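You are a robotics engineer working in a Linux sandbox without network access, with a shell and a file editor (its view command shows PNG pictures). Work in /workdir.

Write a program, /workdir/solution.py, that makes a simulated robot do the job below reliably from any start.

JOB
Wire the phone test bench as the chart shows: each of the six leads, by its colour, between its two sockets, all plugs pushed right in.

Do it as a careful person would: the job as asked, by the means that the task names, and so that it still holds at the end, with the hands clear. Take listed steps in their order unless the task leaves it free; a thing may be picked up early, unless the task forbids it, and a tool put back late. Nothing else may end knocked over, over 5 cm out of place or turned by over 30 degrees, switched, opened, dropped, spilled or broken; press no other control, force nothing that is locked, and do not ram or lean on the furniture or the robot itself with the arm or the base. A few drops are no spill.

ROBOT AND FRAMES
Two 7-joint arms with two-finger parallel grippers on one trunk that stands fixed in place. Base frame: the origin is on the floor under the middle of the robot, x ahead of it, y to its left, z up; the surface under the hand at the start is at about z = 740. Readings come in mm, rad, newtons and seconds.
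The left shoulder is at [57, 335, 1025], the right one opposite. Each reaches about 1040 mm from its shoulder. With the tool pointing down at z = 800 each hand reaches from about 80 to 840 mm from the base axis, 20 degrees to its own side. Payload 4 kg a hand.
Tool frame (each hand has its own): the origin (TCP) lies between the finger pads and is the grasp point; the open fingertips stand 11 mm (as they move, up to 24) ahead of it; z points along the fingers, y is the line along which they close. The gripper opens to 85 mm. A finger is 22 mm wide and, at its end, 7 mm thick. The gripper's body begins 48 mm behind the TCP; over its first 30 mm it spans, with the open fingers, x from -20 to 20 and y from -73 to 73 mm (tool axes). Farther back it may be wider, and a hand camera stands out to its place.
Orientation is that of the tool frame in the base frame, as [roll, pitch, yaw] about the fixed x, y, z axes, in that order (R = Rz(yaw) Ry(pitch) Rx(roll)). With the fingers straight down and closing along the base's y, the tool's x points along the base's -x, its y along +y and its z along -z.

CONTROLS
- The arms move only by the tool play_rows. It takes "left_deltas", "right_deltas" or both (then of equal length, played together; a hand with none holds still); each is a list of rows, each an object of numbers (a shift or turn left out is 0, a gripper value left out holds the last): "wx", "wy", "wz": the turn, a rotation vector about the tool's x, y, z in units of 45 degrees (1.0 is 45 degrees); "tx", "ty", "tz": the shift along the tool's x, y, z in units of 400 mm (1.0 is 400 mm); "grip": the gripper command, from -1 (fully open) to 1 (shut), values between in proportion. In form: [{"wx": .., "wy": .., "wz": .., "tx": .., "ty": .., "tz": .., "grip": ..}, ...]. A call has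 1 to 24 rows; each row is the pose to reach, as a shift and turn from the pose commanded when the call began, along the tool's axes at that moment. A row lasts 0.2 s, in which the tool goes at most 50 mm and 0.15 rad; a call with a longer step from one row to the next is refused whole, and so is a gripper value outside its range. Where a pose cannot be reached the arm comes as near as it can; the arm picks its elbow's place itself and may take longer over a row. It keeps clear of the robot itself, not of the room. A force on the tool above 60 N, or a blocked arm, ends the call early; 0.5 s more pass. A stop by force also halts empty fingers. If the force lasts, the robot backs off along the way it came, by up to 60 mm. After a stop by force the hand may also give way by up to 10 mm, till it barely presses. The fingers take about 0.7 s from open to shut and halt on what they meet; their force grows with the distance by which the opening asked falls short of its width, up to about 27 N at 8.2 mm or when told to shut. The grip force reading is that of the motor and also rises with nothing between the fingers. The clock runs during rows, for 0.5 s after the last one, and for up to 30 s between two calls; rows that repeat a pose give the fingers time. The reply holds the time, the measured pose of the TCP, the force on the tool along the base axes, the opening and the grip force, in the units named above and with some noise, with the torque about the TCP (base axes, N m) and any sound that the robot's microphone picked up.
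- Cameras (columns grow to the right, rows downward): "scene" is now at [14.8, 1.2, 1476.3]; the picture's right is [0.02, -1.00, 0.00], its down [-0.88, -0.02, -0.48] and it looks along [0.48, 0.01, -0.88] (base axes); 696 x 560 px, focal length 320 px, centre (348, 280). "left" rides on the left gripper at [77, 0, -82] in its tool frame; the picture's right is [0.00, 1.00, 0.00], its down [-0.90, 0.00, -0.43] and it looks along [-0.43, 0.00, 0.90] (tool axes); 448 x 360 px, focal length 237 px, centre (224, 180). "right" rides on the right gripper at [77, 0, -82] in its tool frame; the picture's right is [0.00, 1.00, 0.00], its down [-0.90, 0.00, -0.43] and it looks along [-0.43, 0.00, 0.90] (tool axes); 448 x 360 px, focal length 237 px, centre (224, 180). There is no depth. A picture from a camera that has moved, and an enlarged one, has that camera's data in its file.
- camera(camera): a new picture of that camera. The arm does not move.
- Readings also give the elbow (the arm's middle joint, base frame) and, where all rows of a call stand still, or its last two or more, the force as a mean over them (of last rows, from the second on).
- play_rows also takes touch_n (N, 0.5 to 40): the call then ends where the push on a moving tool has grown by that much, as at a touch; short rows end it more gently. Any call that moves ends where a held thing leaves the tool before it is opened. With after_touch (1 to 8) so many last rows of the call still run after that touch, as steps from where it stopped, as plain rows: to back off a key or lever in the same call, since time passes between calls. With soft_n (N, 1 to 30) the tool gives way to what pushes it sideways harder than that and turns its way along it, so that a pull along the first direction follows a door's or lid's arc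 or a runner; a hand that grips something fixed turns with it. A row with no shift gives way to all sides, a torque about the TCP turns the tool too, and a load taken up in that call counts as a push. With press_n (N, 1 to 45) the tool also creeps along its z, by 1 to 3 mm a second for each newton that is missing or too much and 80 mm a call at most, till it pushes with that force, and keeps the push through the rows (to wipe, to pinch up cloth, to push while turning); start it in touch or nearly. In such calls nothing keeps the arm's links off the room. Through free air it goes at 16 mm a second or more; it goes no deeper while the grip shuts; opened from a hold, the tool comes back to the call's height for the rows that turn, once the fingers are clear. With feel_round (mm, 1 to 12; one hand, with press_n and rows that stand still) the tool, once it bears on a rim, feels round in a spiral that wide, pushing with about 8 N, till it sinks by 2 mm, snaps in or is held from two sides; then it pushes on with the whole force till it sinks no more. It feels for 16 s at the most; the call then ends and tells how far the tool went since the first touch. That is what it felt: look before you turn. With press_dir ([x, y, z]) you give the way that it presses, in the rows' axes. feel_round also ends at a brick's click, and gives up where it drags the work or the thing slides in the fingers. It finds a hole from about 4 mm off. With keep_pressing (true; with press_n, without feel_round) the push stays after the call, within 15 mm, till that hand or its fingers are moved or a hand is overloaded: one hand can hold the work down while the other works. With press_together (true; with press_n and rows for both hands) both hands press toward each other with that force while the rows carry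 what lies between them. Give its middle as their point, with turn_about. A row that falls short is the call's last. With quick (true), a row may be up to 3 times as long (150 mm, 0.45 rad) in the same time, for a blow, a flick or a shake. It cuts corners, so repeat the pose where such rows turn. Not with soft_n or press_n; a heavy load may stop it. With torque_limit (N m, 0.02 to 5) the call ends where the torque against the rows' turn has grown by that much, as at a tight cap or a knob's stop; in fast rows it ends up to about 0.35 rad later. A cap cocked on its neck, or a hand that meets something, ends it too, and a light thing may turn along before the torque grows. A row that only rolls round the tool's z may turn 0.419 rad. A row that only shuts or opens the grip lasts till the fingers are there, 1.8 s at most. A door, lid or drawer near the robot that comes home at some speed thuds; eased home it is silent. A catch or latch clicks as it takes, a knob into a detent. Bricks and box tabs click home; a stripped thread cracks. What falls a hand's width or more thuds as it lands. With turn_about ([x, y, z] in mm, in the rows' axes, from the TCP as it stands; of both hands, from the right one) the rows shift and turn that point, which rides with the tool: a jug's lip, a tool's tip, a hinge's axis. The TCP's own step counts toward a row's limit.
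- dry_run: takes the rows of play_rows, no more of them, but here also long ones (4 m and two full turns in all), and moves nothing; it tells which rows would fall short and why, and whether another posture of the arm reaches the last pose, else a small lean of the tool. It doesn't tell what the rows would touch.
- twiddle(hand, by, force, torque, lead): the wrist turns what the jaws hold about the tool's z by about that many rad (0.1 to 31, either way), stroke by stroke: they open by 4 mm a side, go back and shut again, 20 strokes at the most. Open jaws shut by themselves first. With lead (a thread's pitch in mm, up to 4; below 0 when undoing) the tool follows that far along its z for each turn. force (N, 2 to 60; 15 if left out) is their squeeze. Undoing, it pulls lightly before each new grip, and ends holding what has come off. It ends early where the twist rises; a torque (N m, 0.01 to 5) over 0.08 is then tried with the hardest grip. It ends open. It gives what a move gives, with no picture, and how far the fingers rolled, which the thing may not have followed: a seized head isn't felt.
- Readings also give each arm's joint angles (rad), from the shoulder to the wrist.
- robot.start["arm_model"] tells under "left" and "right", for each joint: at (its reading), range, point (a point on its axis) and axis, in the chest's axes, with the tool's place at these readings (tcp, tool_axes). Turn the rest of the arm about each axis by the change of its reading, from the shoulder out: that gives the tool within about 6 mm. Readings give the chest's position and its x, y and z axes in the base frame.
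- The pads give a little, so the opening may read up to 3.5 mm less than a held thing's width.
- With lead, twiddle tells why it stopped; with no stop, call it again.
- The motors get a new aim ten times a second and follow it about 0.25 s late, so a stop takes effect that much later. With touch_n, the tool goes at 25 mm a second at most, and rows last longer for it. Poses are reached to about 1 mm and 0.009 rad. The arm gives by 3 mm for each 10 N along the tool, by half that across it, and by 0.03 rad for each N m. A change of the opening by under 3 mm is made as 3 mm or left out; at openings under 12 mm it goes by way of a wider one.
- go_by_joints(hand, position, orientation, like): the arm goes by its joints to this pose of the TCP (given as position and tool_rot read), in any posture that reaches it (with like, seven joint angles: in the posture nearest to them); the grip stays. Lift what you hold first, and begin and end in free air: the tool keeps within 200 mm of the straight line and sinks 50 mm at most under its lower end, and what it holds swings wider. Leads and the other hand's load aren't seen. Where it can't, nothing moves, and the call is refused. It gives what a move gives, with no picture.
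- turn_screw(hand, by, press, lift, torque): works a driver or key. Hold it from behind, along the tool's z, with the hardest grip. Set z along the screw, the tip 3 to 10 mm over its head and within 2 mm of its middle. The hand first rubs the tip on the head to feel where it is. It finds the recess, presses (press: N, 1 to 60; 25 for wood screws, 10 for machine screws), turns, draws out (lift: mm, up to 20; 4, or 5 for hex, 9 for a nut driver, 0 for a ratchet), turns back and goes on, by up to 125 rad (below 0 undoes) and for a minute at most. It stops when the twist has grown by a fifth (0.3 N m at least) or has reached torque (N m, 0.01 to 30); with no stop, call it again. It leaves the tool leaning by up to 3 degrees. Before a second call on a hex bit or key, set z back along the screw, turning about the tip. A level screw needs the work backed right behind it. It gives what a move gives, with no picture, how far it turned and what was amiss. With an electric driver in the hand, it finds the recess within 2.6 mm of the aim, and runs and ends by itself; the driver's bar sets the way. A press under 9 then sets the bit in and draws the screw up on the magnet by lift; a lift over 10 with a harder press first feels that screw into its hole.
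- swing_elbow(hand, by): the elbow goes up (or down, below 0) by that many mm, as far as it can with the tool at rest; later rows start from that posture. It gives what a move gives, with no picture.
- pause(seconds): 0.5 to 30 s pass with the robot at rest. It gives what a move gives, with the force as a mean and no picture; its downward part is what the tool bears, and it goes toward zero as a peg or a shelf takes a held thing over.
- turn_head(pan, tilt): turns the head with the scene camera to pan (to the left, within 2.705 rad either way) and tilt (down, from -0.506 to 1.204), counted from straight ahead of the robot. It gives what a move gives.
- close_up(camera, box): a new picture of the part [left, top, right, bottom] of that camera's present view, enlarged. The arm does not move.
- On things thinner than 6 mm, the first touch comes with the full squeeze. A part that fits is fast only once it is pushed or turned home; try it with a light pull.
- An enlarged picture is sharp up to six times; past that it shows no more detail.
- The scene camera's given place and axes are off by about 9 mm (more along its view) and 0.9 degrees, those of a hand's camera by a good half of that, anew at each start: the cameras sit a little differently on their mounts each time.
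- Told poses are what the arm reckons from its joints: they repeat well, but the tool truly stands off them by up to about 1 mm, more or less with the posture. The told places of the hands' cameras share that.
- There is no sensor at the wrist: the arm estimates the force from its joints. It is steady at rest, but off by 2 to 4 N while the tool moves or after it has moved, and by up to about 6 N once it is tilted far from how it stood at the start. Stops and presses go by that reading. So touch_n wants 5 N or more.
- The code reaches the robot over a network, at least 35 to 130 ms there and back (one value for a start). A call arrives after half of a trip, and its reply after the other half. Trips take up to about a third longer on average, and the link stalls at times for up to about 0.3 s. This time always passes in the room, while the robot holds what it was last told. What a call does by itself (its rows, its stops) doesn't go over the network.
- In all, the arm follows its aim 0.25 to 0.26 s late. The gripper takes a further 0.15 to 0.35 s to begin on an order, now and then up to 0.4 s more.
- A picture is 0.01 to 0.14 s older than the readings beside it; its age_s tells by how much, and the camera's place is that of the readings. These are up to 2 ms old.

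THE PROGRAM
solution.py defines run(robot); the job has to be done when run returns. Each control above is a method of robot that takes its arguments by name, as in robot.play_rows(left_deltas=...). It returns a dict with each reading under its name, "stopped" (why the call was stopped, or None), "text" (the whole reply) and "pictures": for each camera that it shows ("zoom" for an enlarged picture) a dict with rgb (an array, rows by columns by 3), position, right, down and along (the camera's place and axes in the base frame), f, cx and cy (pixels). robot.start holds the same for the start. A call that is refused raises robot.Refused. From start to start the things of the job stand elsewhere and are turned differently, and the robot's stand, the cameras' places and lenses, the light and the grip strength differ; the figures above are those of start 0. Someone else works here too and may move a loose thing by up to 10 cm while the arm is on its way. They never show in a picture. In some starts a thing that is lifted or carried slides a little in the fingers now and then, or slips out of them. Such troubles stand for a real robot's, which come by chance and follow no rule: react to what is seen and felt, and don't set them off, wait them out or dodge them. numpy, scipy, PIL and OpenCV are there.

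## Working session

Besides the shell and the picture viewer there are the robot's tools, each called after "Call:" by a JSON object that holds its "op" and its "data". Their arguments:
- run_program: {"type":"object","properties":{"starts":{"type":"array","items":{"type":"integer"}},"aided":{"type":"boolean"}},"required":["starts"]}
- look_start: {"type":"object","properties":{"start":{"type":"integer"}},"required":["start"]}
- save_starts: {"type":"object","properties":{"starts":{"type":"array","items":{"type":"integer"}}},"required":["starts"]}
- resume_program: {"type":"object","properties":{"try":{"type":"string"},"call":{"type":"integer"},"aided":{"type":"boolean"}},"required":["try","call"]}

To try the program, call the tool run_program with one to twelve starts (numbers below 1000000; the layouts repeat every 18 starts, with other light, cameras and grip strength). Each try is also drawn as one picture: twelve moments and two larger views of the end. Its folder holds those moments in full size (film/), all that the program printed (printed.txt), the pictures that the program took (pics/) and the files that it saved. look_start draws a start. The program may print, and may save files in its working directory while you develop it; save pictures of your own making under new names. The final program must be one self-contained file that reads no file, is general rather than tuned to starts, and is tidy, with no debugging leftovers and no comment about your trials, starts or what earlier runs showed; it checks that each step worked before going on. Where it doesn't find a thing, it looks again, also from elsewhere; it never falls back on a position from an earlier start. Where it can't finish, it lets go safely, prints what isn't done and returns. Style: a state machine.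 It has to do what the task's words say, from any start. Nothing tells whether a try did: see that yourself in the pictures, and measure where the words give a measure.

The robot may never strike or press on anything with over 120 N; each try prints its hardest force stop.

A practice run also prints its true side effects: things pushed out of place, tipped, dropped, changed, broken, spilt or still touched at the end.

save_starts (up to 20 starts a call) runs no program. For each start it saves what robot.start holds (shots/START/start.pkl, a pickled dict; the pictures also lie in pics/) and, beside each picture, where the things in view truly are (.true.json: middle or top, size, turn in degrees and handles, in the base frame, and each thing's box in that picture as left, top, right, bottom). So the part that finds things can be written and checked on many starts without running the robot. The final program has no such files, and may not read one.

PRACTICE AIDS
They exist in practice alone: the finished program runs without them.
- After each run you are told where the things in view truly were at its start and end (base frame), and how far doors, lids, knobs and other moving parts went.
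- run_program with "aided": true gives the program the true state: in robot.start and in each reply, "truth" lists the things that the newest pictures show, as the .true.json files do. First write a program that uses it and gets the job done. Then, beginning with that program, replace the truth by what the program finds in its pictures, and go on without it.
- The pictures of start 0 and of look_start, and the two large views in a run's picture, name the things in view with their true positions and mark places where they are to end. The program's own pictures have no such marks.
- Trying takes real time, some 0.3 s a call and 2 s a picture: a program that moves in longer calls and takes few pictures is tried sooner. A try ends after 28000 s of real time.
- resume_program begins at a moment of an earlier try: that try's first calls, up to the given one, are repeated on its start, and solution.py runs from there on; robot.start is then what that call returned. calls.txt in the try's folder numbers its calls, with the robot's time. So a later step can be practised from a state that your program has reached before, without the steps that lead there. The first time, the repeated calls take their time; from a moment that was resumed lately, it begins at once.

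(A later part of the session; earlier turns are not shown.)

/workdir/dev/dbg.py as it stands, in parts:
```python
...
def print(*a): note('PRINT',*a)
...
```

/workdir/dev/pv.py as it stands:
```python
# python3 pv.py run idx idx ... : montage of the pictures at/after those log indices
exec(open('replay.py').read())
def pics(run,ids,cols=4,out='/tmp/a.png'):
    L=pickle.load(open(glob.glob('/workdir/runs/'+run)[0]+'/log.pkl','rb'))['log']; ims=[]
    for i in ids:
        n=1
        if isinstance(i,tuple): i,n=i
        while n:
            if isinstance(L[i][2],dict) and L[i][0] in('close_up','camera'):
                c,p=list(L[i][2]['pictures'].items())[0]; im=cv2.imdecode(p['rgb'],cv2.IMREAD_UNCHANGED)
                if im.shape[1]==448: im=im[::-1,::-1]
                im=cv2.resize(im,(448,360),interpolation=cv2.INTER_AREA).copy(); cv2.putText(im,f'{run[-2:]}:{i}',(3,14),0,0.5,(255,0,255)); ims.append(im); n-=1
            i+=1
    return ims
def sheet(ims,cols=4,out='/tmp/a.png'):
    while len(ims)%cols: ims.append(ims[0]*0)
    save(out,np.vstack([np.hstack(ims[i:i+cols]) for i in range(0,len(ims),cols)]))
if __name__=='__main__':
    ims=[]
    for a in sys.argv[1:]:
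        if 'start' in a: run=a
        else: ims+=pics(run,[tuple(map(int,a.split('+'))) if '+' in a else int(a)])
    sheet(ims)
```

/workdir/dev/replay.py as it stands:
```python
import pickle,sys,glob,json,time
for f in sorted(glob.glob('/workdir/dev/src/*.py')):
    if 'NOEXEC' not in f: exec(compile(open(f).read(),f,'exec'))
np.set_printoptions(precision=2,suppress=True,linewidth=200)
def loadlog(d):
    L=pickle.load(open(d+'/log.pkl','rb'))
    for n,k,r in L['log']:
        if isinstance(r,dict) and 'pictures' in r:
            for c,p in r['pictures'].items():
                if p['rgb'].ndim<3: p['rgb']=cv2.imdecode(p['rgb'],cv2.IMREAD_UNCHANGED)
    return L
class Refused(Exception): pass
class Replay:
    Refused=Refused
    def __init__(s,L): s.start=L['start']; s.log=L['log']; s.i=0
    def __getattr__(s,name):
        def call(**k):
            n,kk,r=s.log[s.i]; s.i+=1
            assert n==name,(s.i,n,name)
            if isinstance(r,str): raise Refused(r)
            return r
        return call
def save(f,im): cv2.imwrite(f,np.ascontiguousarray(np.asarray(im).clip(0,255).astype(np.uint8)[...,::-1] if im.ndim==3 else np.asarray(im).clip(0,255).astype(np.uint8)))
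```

View /tmp/a.png

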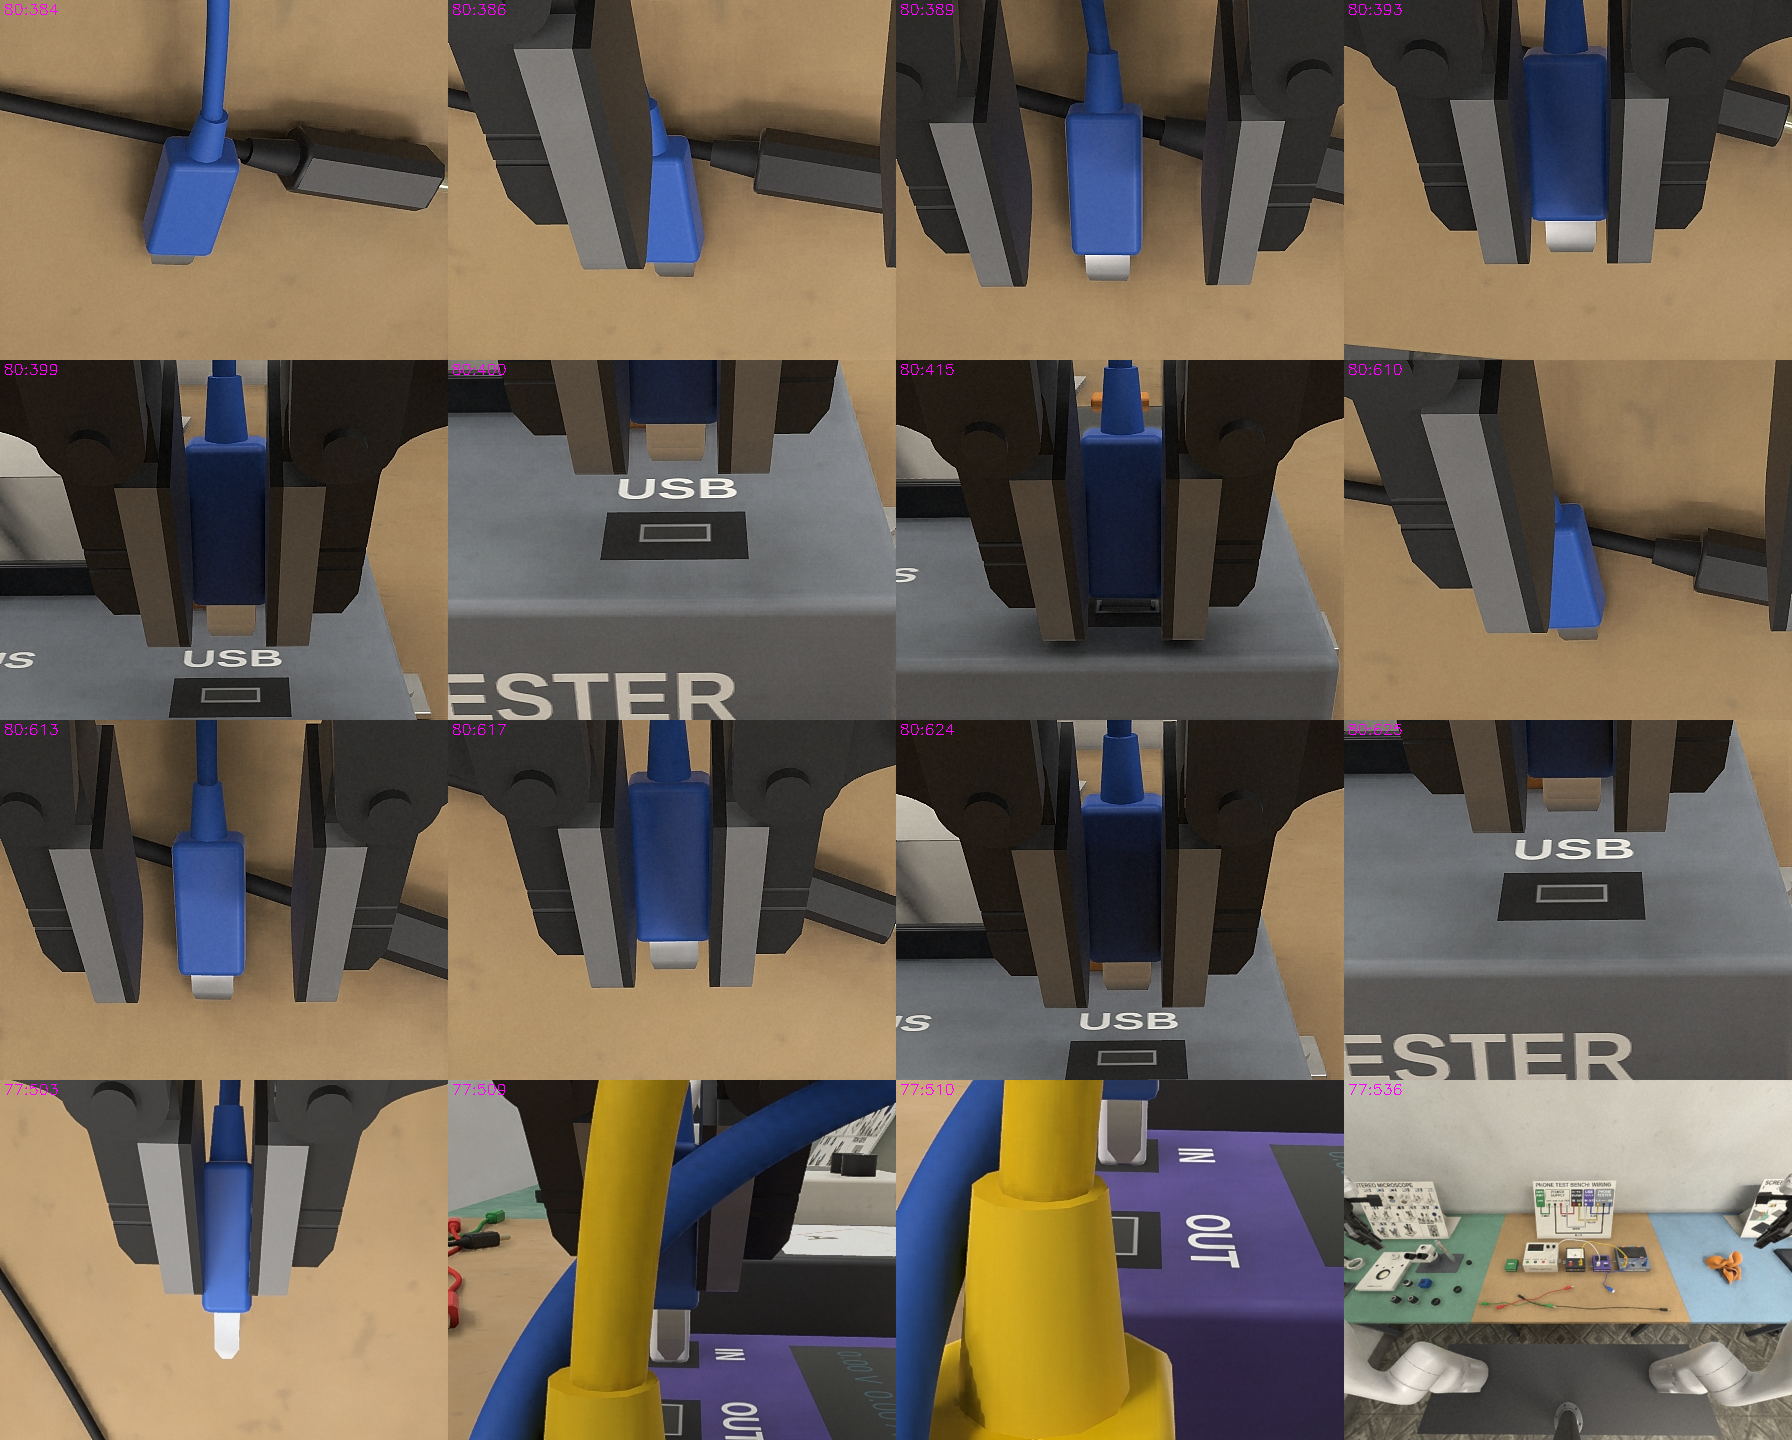

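```bash
cd /workdir/dev; awk '/^== blue phone usb.*call 381/{f=1} f&&/wiggle/{printf "%s%s:%s(%s) ",$2,$3,$4,substr($NF,1,1); n++} n>31{exit}' ../runs/027_start80/notes.txt; echo; echo; awk '/^== green supply earth/{f=1} f&&!/poke/{print; n++} n>48{exit}' ../runs/027_start67/notes.txt | cut -c1-110; grep -c short ../runs/027_*/notes.txt | tr '\n' ' '; for s in 43 55 58 67 68 69 70 72 73 74 77 80; do grep standing ../runs/027_start$s/notes.txt | tail -1 | python3 -c "
import sys,re
l=sys.stdin.read(); T=eval(l[l.index('['):]); print($s,' '.join(f'{t[0]}{t[2]:.0f}/{t[3][0]:.0f}/{t[3][1]:.0f}' for t in T))"; done
```

```text
Y-4:4.1(F) Y0:3.3(F) X4:3.2(F) X0:3.2(F) Y4:2.4(F) Y0:3.1(F) X-4:3.1(F) X0:3.0(F) Y-7:5.0(F) Y0:2.9(F) X4:2.9(F) X0:3.0(F) Y7:1.1(T) Y0:2.8(T) X-4:3.0(T) X0:2.9(T) Y-4:4.1(T) Y0:3.1(T) X4:2.9(T) X0:3.0(T) Y4:1.8(T) Y0:3.0(T) X-4:2.8(T) X0:2.8(T) Y-4:4.5(F) Y0:3.8(F) X4:3.7(F) X0:3.8(F) Y4:2.8(F) Y0:3.8(F) X-4:3.7(F) X0:3.5(F) 

== green supply earth left 45 1.2 [-180.87   64.16    5.5 ] -95 floor 4.4 call 525 939.1
  fine [-181.12   63.16    4.06] [-0.01 -0.08  1.  ] 0.77 moved [-0.25 -0.99 -1.44] flat 4.17124171006833 0.77
  grip 45 1.2 10.8 [ 1.12 -0.02  0.  ] 0.95 None [ 2.08  0.   36.76]
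  free [-158.64  352.37    5.5 ] [78, 94, 152] [True, True, True]
  hold [1.  1.1 0. ] 1.2 10.8 [-0.3  0.4 -2.8]
  crowd 0 1
  hold [-0.25  0.05  0.  ] 1.4 10.8 [-1.9  1.1 -0.8]
  socket [0.82 0.42 0.  ] 0.96
  rim 0.14 [-1.2 -0.2  1.5]
  found 0 0.0 -0.8
  push 1.0 [-5.55 -0.45 -0.19] [-0.6  0.3  7.6] False
  push -0.5 [-5.15 -0.28 -0.8 ] [-0.6  0.4  9.9] False
  push -2.0 [-4.9   0.02 -0.96] [ 0.   0.5 11. ] False
  push -3.5 [-4.57  0.1  -1.24] [-1.   0.4 13. ] False
  push -5.0 [-4.62  0.17 -1.5 ] [-1.6  0.3 14.5] False
  push -6.5 [-4.5   0.2  -1.78] [-3.2  0.6 17.2] False
  push -8.0 [-4.3   0.3  -1.99] [-2.6  0.8 18.7] False
  push -9.5 [-3.15 -0.04 -1.95] [-2.2  1.2 18.6] False
  push -11.0 [-1.65  0.11 -2.35] [-1.9  1.2 19.4] False
  eased 1.32 -0.33
  hold [-2.75  0.    0.  ] 1.4 10.8 [2.8 1.3 1.2]
  wiggle Y -4 3.9 [-0.9  0.8 16.4] False
  wiggle Y 0 1.0 [-0.7 -0.9 11.6] False
  wiggle X 18 0.8 [-0.2  1.7 17.6] False
  wiggle X 0 0.8 [-0.7  0.6 16.1] True
  wiggle Y 4 -0.2 [-2.9  1.4 14.6] True
  push -4.2 [-0.82  0.27 -1.59] [ 1.5 -1.1  9.4] True
  push -5.7 [-0.9   0.34 -1.67] [ 0.7 -0.7 12.1] True
  push -7.2 [-0.8   0.34 -1.67] [ 0.3 -0.6 13.7] True
  push -8.7 [-0.82  0.34 -1.59] [-0.9 -0.6 16.9] True
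  push -10.2 [-0.82  0.29 -1.6 ] [-1.4 -0.3 18.5] True
  push -11.7 [-0.87  0.35 -1.65] [-2.7 -0.2 21.5] True
  eased 0.85 -0.02
  short
  wiggle Y -4 1.8 [-4.1 -0.1 19.4] True
  wiggle Y 0 0.8 [-1.3  0.8 14.3] True
  wiggle X 18 0.9 [ 0.5  1.7 18.1] True
  wiggle X 0 0.8 [-2.  -0.1 16.4] True
  wiggle Y 4 -0.2 [ 0.3  1.  12.1] True
  push -4.2 [-0.78  0.04 -1.74] [ 2.6 -1.1  8.3] True
  push -5.7 [-0.8   0.04 -1.67] [ 2.  -0.7 11.2] True
  push -7.2 [-0.85  0.04 -1.72] [ 1.5 -0.5 12.9] True
  push -8.7 [-0.9   0.02 -1.77] [ 0.3 -0.3 16. ] True
  push -10.2 [-0.8  -0.08 -1.67] [-0.4 -0.2 17.6] True
  push -11.7 [-0.85 -0.01 -1.72] [-1.5  0.1 20.6] True
  eased 0.88 0.02
  withdraw [-0.71 -0.    0.71] None [-0.8 -1.2 -0.2]
  standing 591 [('gre', 245, 816.0, [789.0, 843.0]), ('red', 169, 815.0, [788.0, 841.0]), ('whi', 128, 817.0, 
plugs {'green': [[-126.0, 381.0, 5.0, 165, 0.88]]}
../runs/027_start43/notes.txt:0 ../runs/027_start55/notes.txt:0 ../runs/027_start58/notes.txt:1 ../runs/027_start67/notes.txt:1 ../runs/027_start68/notes.txt:0 ../runs/027_start69/notes.txt:0 ../runs/027_start70/notes.txt:0 ../runs/027_start72/notes.txt:0 ../runs/027_start73/notes.txt:0 ../runs/027_start74/notes.txt:0 ../runs/027_start77/notes.txt:0 ../runs/027_start80/notes.txt:2 43 gre781/754/807 gre815/788/841 bla815/788/841 red815/788/841 whi817/795/839 red797/770/823 whi785/763/807 blu785/763/808 bla785/758/811 blu788/767/809
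55 gre781/754/807 gre815/788/841 bla815/788/841 red815/788/841 whi817/795/839 red797/770/823 whi785/763/807 blu785/763/807 bla785/758/811 blu788/767/809
58 gre781/754/807 gre815/788/841 bla815/788/841 red815/788/841 whi817/795/839 red797/770/823 whi785/763/807 blu785/763/807 bla786/759/812 blu788/767/809
67 gre781/754/807 gre816/789/843 bla815/788/841 red815/788/841 whi817/795/839 red797/770/823 whi785/763/807 blu785/763/807 bla785/758/811 blu788/767/809
68 gre781/754/807 gre815/788/841 bla815/788/841 red815/788/841 whi817/795/839 red797/770/823 whi785/763/807 blu785/763/807 bla785/758/811 blu788/767/809
69 gre781/754/807 gre815/788/841 bla815/788/841 red815/788/841 whi817/795/839 red797/770/823 whi785/763/807 blu785/763/807 bla785/758/811 blu788/767/809
70 gre781/754/807 gre815/788/841 bla815/788/841 red815/788/841 whi817/795/839 red797/770/823 whi785/763/807 blu785/763/807 bla785/758/811 blu788/767/809
72 gre781/754/807 gre815/788/841 bla815/788/841 red815/788/841 whi817/795/839 red797/770/823 whi785/763/807 blu785/763/807 bla785/758/811 blu788/767/809
73 gre781/754/807 gre815/788/841 bla815/788/841 red815/788/841 whi817/795/839 red797/770/823 whi785/763/807 blu785/763/807 bla785/758/811 blu788/767/809
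74 gre781/754/807 gre815/788/841 bla815/788/841 red815/788/841 whi817/795/839 red797/770/823 whi785/763/807 blu785/763/807 bla785/758/811 blu788/767/809
77 gre781/754/807 gre815/788/841 bla815/788/841 red815/788/841 whi817/795/839 red797/770/823 whi785/763/807 bla787/761/814 blu788/767/809
80 gre781/754/807 gre815/788/841 bla815/788/841 red815/788/841 whi817/795/839 red797/770/823 whi785/763/807 blu785/763/807 bla785/758/811 blu789/767/810
```

```bash
cd /workdir/dev; grep -E "^plugs.*black|  lay |== (unplug|black)|free" ../runs/027_start55/notes.txt | tail -12 | cut -c1-150; grep -E "^plugs.*black|  lay |== (unplug|black)|free" ../runs/027_start73/notes.txt | tail -8 | cut -c1-150; awk '/^== black phone minus/{f=1} f&&!/poke/{print; n++} n>60{exit}' ../runs/027_start58/notes.txt | grep -E "crowd|eased|caught|short|wiggle|hold|True" | cut -c1-100; grep -A3 -B3 stopped ../runs/027_start72/notes.txt | grep -v standing | sed -n 8,30p | cut -c1-170
```

```text
  free [-168.05  349.65    5.5 ] [82, 98, 154] [True, True, True]
== black supply minus left 45 1.2 [-227.04  398.08    5.5 ] 95 floor 0.8 call 502 985.9
  free [-187.25 -233.44    5.5 ] [-95, -79, -125] [False, True, True]
  lay [-188.28 -257.82    5.  ] 20 -70 517
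plugs {'black': [[-34.0, -323.0, 5.0, -60, 0.8]]}
== unplug black call 555 1113.1
  lay [-147.05 -272.46    5.  ] 20 -70 565
plugs {'black': [[-60.0, -339.0, 5.0, -95, 0.77]]}
== unplug black call 602 1225.3
  lay [-188.28 -257.82    5.  ] 20 -70 612
plugs {'black': [[-232.0, -284.0, 5.0, -120, 0.77]]}
== black phone minus right 61 2.8 [-231.8  -284.33    5.5 ] -120 floor 0.8 call 650 1339.7
== black supply minus left 45 1.1 [-227.04  397.09    5.5 ] 95 floor 0.8 call 578 1127.1
  free [-187.29 -234.06    5.5 ] [-94, -78, -125] [False, False, True]
  lay [-188.28 -257.82    5.  ] 20 -70 593
plugs {'black': [[-18.0, -318.0, 6.0, -50, 0.72]]}
== unplug black call 630 1252.1
  lay [-147.05 -272.46    5.  ] 20 -70 640
plugs {'black': [[-185.0, -290.0, 6.0, -115, 0.73]]}
== black phone minus right 45 3.0 [-184.69 -289.9     5.5 ] -115 floor 0.8 call 678 1364.4
  hold [-1.25 -0.19  0.  ] -0.2 10.8 [-1.7  0.9 -3.2]
  crowd 0 1
  hold [0. 0. 0.] -0.2 11.2 [-2.5 -1.2  1.9]
  push -6.5 [-1.24 -0.06  0.17] [-2.3 -0.1 18.7] True
  push -8.0 [-1.29 -0.03  0.12] [-2.9 -0.1 21.5] True
  eased 2.64 1.35
  short
  wiggle Y -4 1.5 [-2.  -0.9 17.1] True
  wiggle Y 0 1.2 [-2.6 -0.9 19.1] True
  wiggle X 0 1.2 [-3.4 -1.8 19.1] True
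  wiggle Y 4 0.9 [-3.9 -1.  18.6] True
  wiggle Y 0 0.8 [-1.7 -1.2 21.1] True
  wiggle X -18 0.4 [-2.6 -3.4 16.1] True
  push -3.6 [-0.94  0.06 -1.4 ] [ 0.4  1.2 10.7] True
  push -5.1 [-0.94  0.02 -1.4 ] [-0.1  1.5 12.3] True
  push -6.6 [-0.88  0.07 -1.36] [-1.2  0.3 16.6] True
  push -8.1 [-0.94  0.08 -1.31] [-1.2  1.2 18.6] True
  push -9.6 [-0.89  0.06 -1.31] [-2.3  0.  22.7] True
  eased 2.6 1.71
  caught 511
  hold [-1.   -0.24  0.  ] -0.2 10.8 [-1.1 -1.6  0.6]
  crowd 0 2
  hold [0.   0.08 0.  ] -0.2 10.8 [-0.9 -1.3  3.9]
  push -5.0 [-0.98 -0.2  -0.06] [-2.2  0.6 15. ] True
  push -6.5 [-0.58 -0.06  0.12] [-2.7  0.8 15.2] True
  eased 0.6 0.02
  free [-148.4   396.16    5.5 ] [126, 142, 143] [True, True, True]
  hold [0.25 0.83 0.  ] 0.8 11.2 [-1.5  2.   2.3]
  crowd 0 1
  hold [ 0.5  -0.24 -0.  ] 0.8 11.2 [-1.3  0.4  3.1]
--
  fine [-213.41 -308.03    6.44] [ 0.01 -0.02  1.  ] 0.72 moved [0.4  0.12 0.94] flat 6.428403261655035 0.73
  grip 37 2.2 10.6 [-0.81 -0.29 -0.  ] 0.97 None [ 8.65  0.   31.78]
  free [-188.7   284.49    5.5 ] [101, 117, 121] [True, True, True]
PRINT    stopped 572 play_rows stopped in row 7 (left hand): the held thing left the tool; the commanded pose is now the measured one
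PRINT the left arm did not arrive: stopped in row 7 (left hand): the held thing left the tool; the commanded pose is now the measured one
TROUBLE the left arm did not arrive: stopped in row 7 (left hand): the held thing left the tool; the commanded pose is now the measured one 572
  withdraw [0.  0.6 0.8] None [ 1.4 -0.6  1.6]
plugs {}
--
  fine [-200.68  347.25    4.95] [ 0.   -0.05  1.  ] 0.77 moved [-0.88 -0.92 -0.55] flat 4.763797177900869 0.69
  grip 37 1.9 10.6 [-0.11 -0.47  0.  ] 0.95 None [ 7.84  0.   32.56]
  free [-215.18 -285.59    5.5 ] [-99, -83, -125] [True, True, True]
PRINT    stopped 592 play_rows stopped in row 6 (right hand): the held thing left the tool; the commanded pose is now the measured one
PRINT the right arm did not arrive: stopped in row 6 (right hand): the held thing left the tool; the commanded pose is now the measured one
TROUBLE the right arm did not arrive: stopped in row 6 (right hand): the held thing left the tool; the commanded pose is now the measured one 592
  withdraw [-0.02 -0.6   0.8 ] None [ 0.   0.6 -1.3]
plugs {}
```

```bash
cd /workdir/dev; n=$(grep -o "caught [0-9]*" ../runs/027_start58/notes.txt | head -1 | cut -d' ' -f2); python3 pv.py 027_start58 478+2 $((n))+4 027_start69 570+2
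```

```text
(no output)
```

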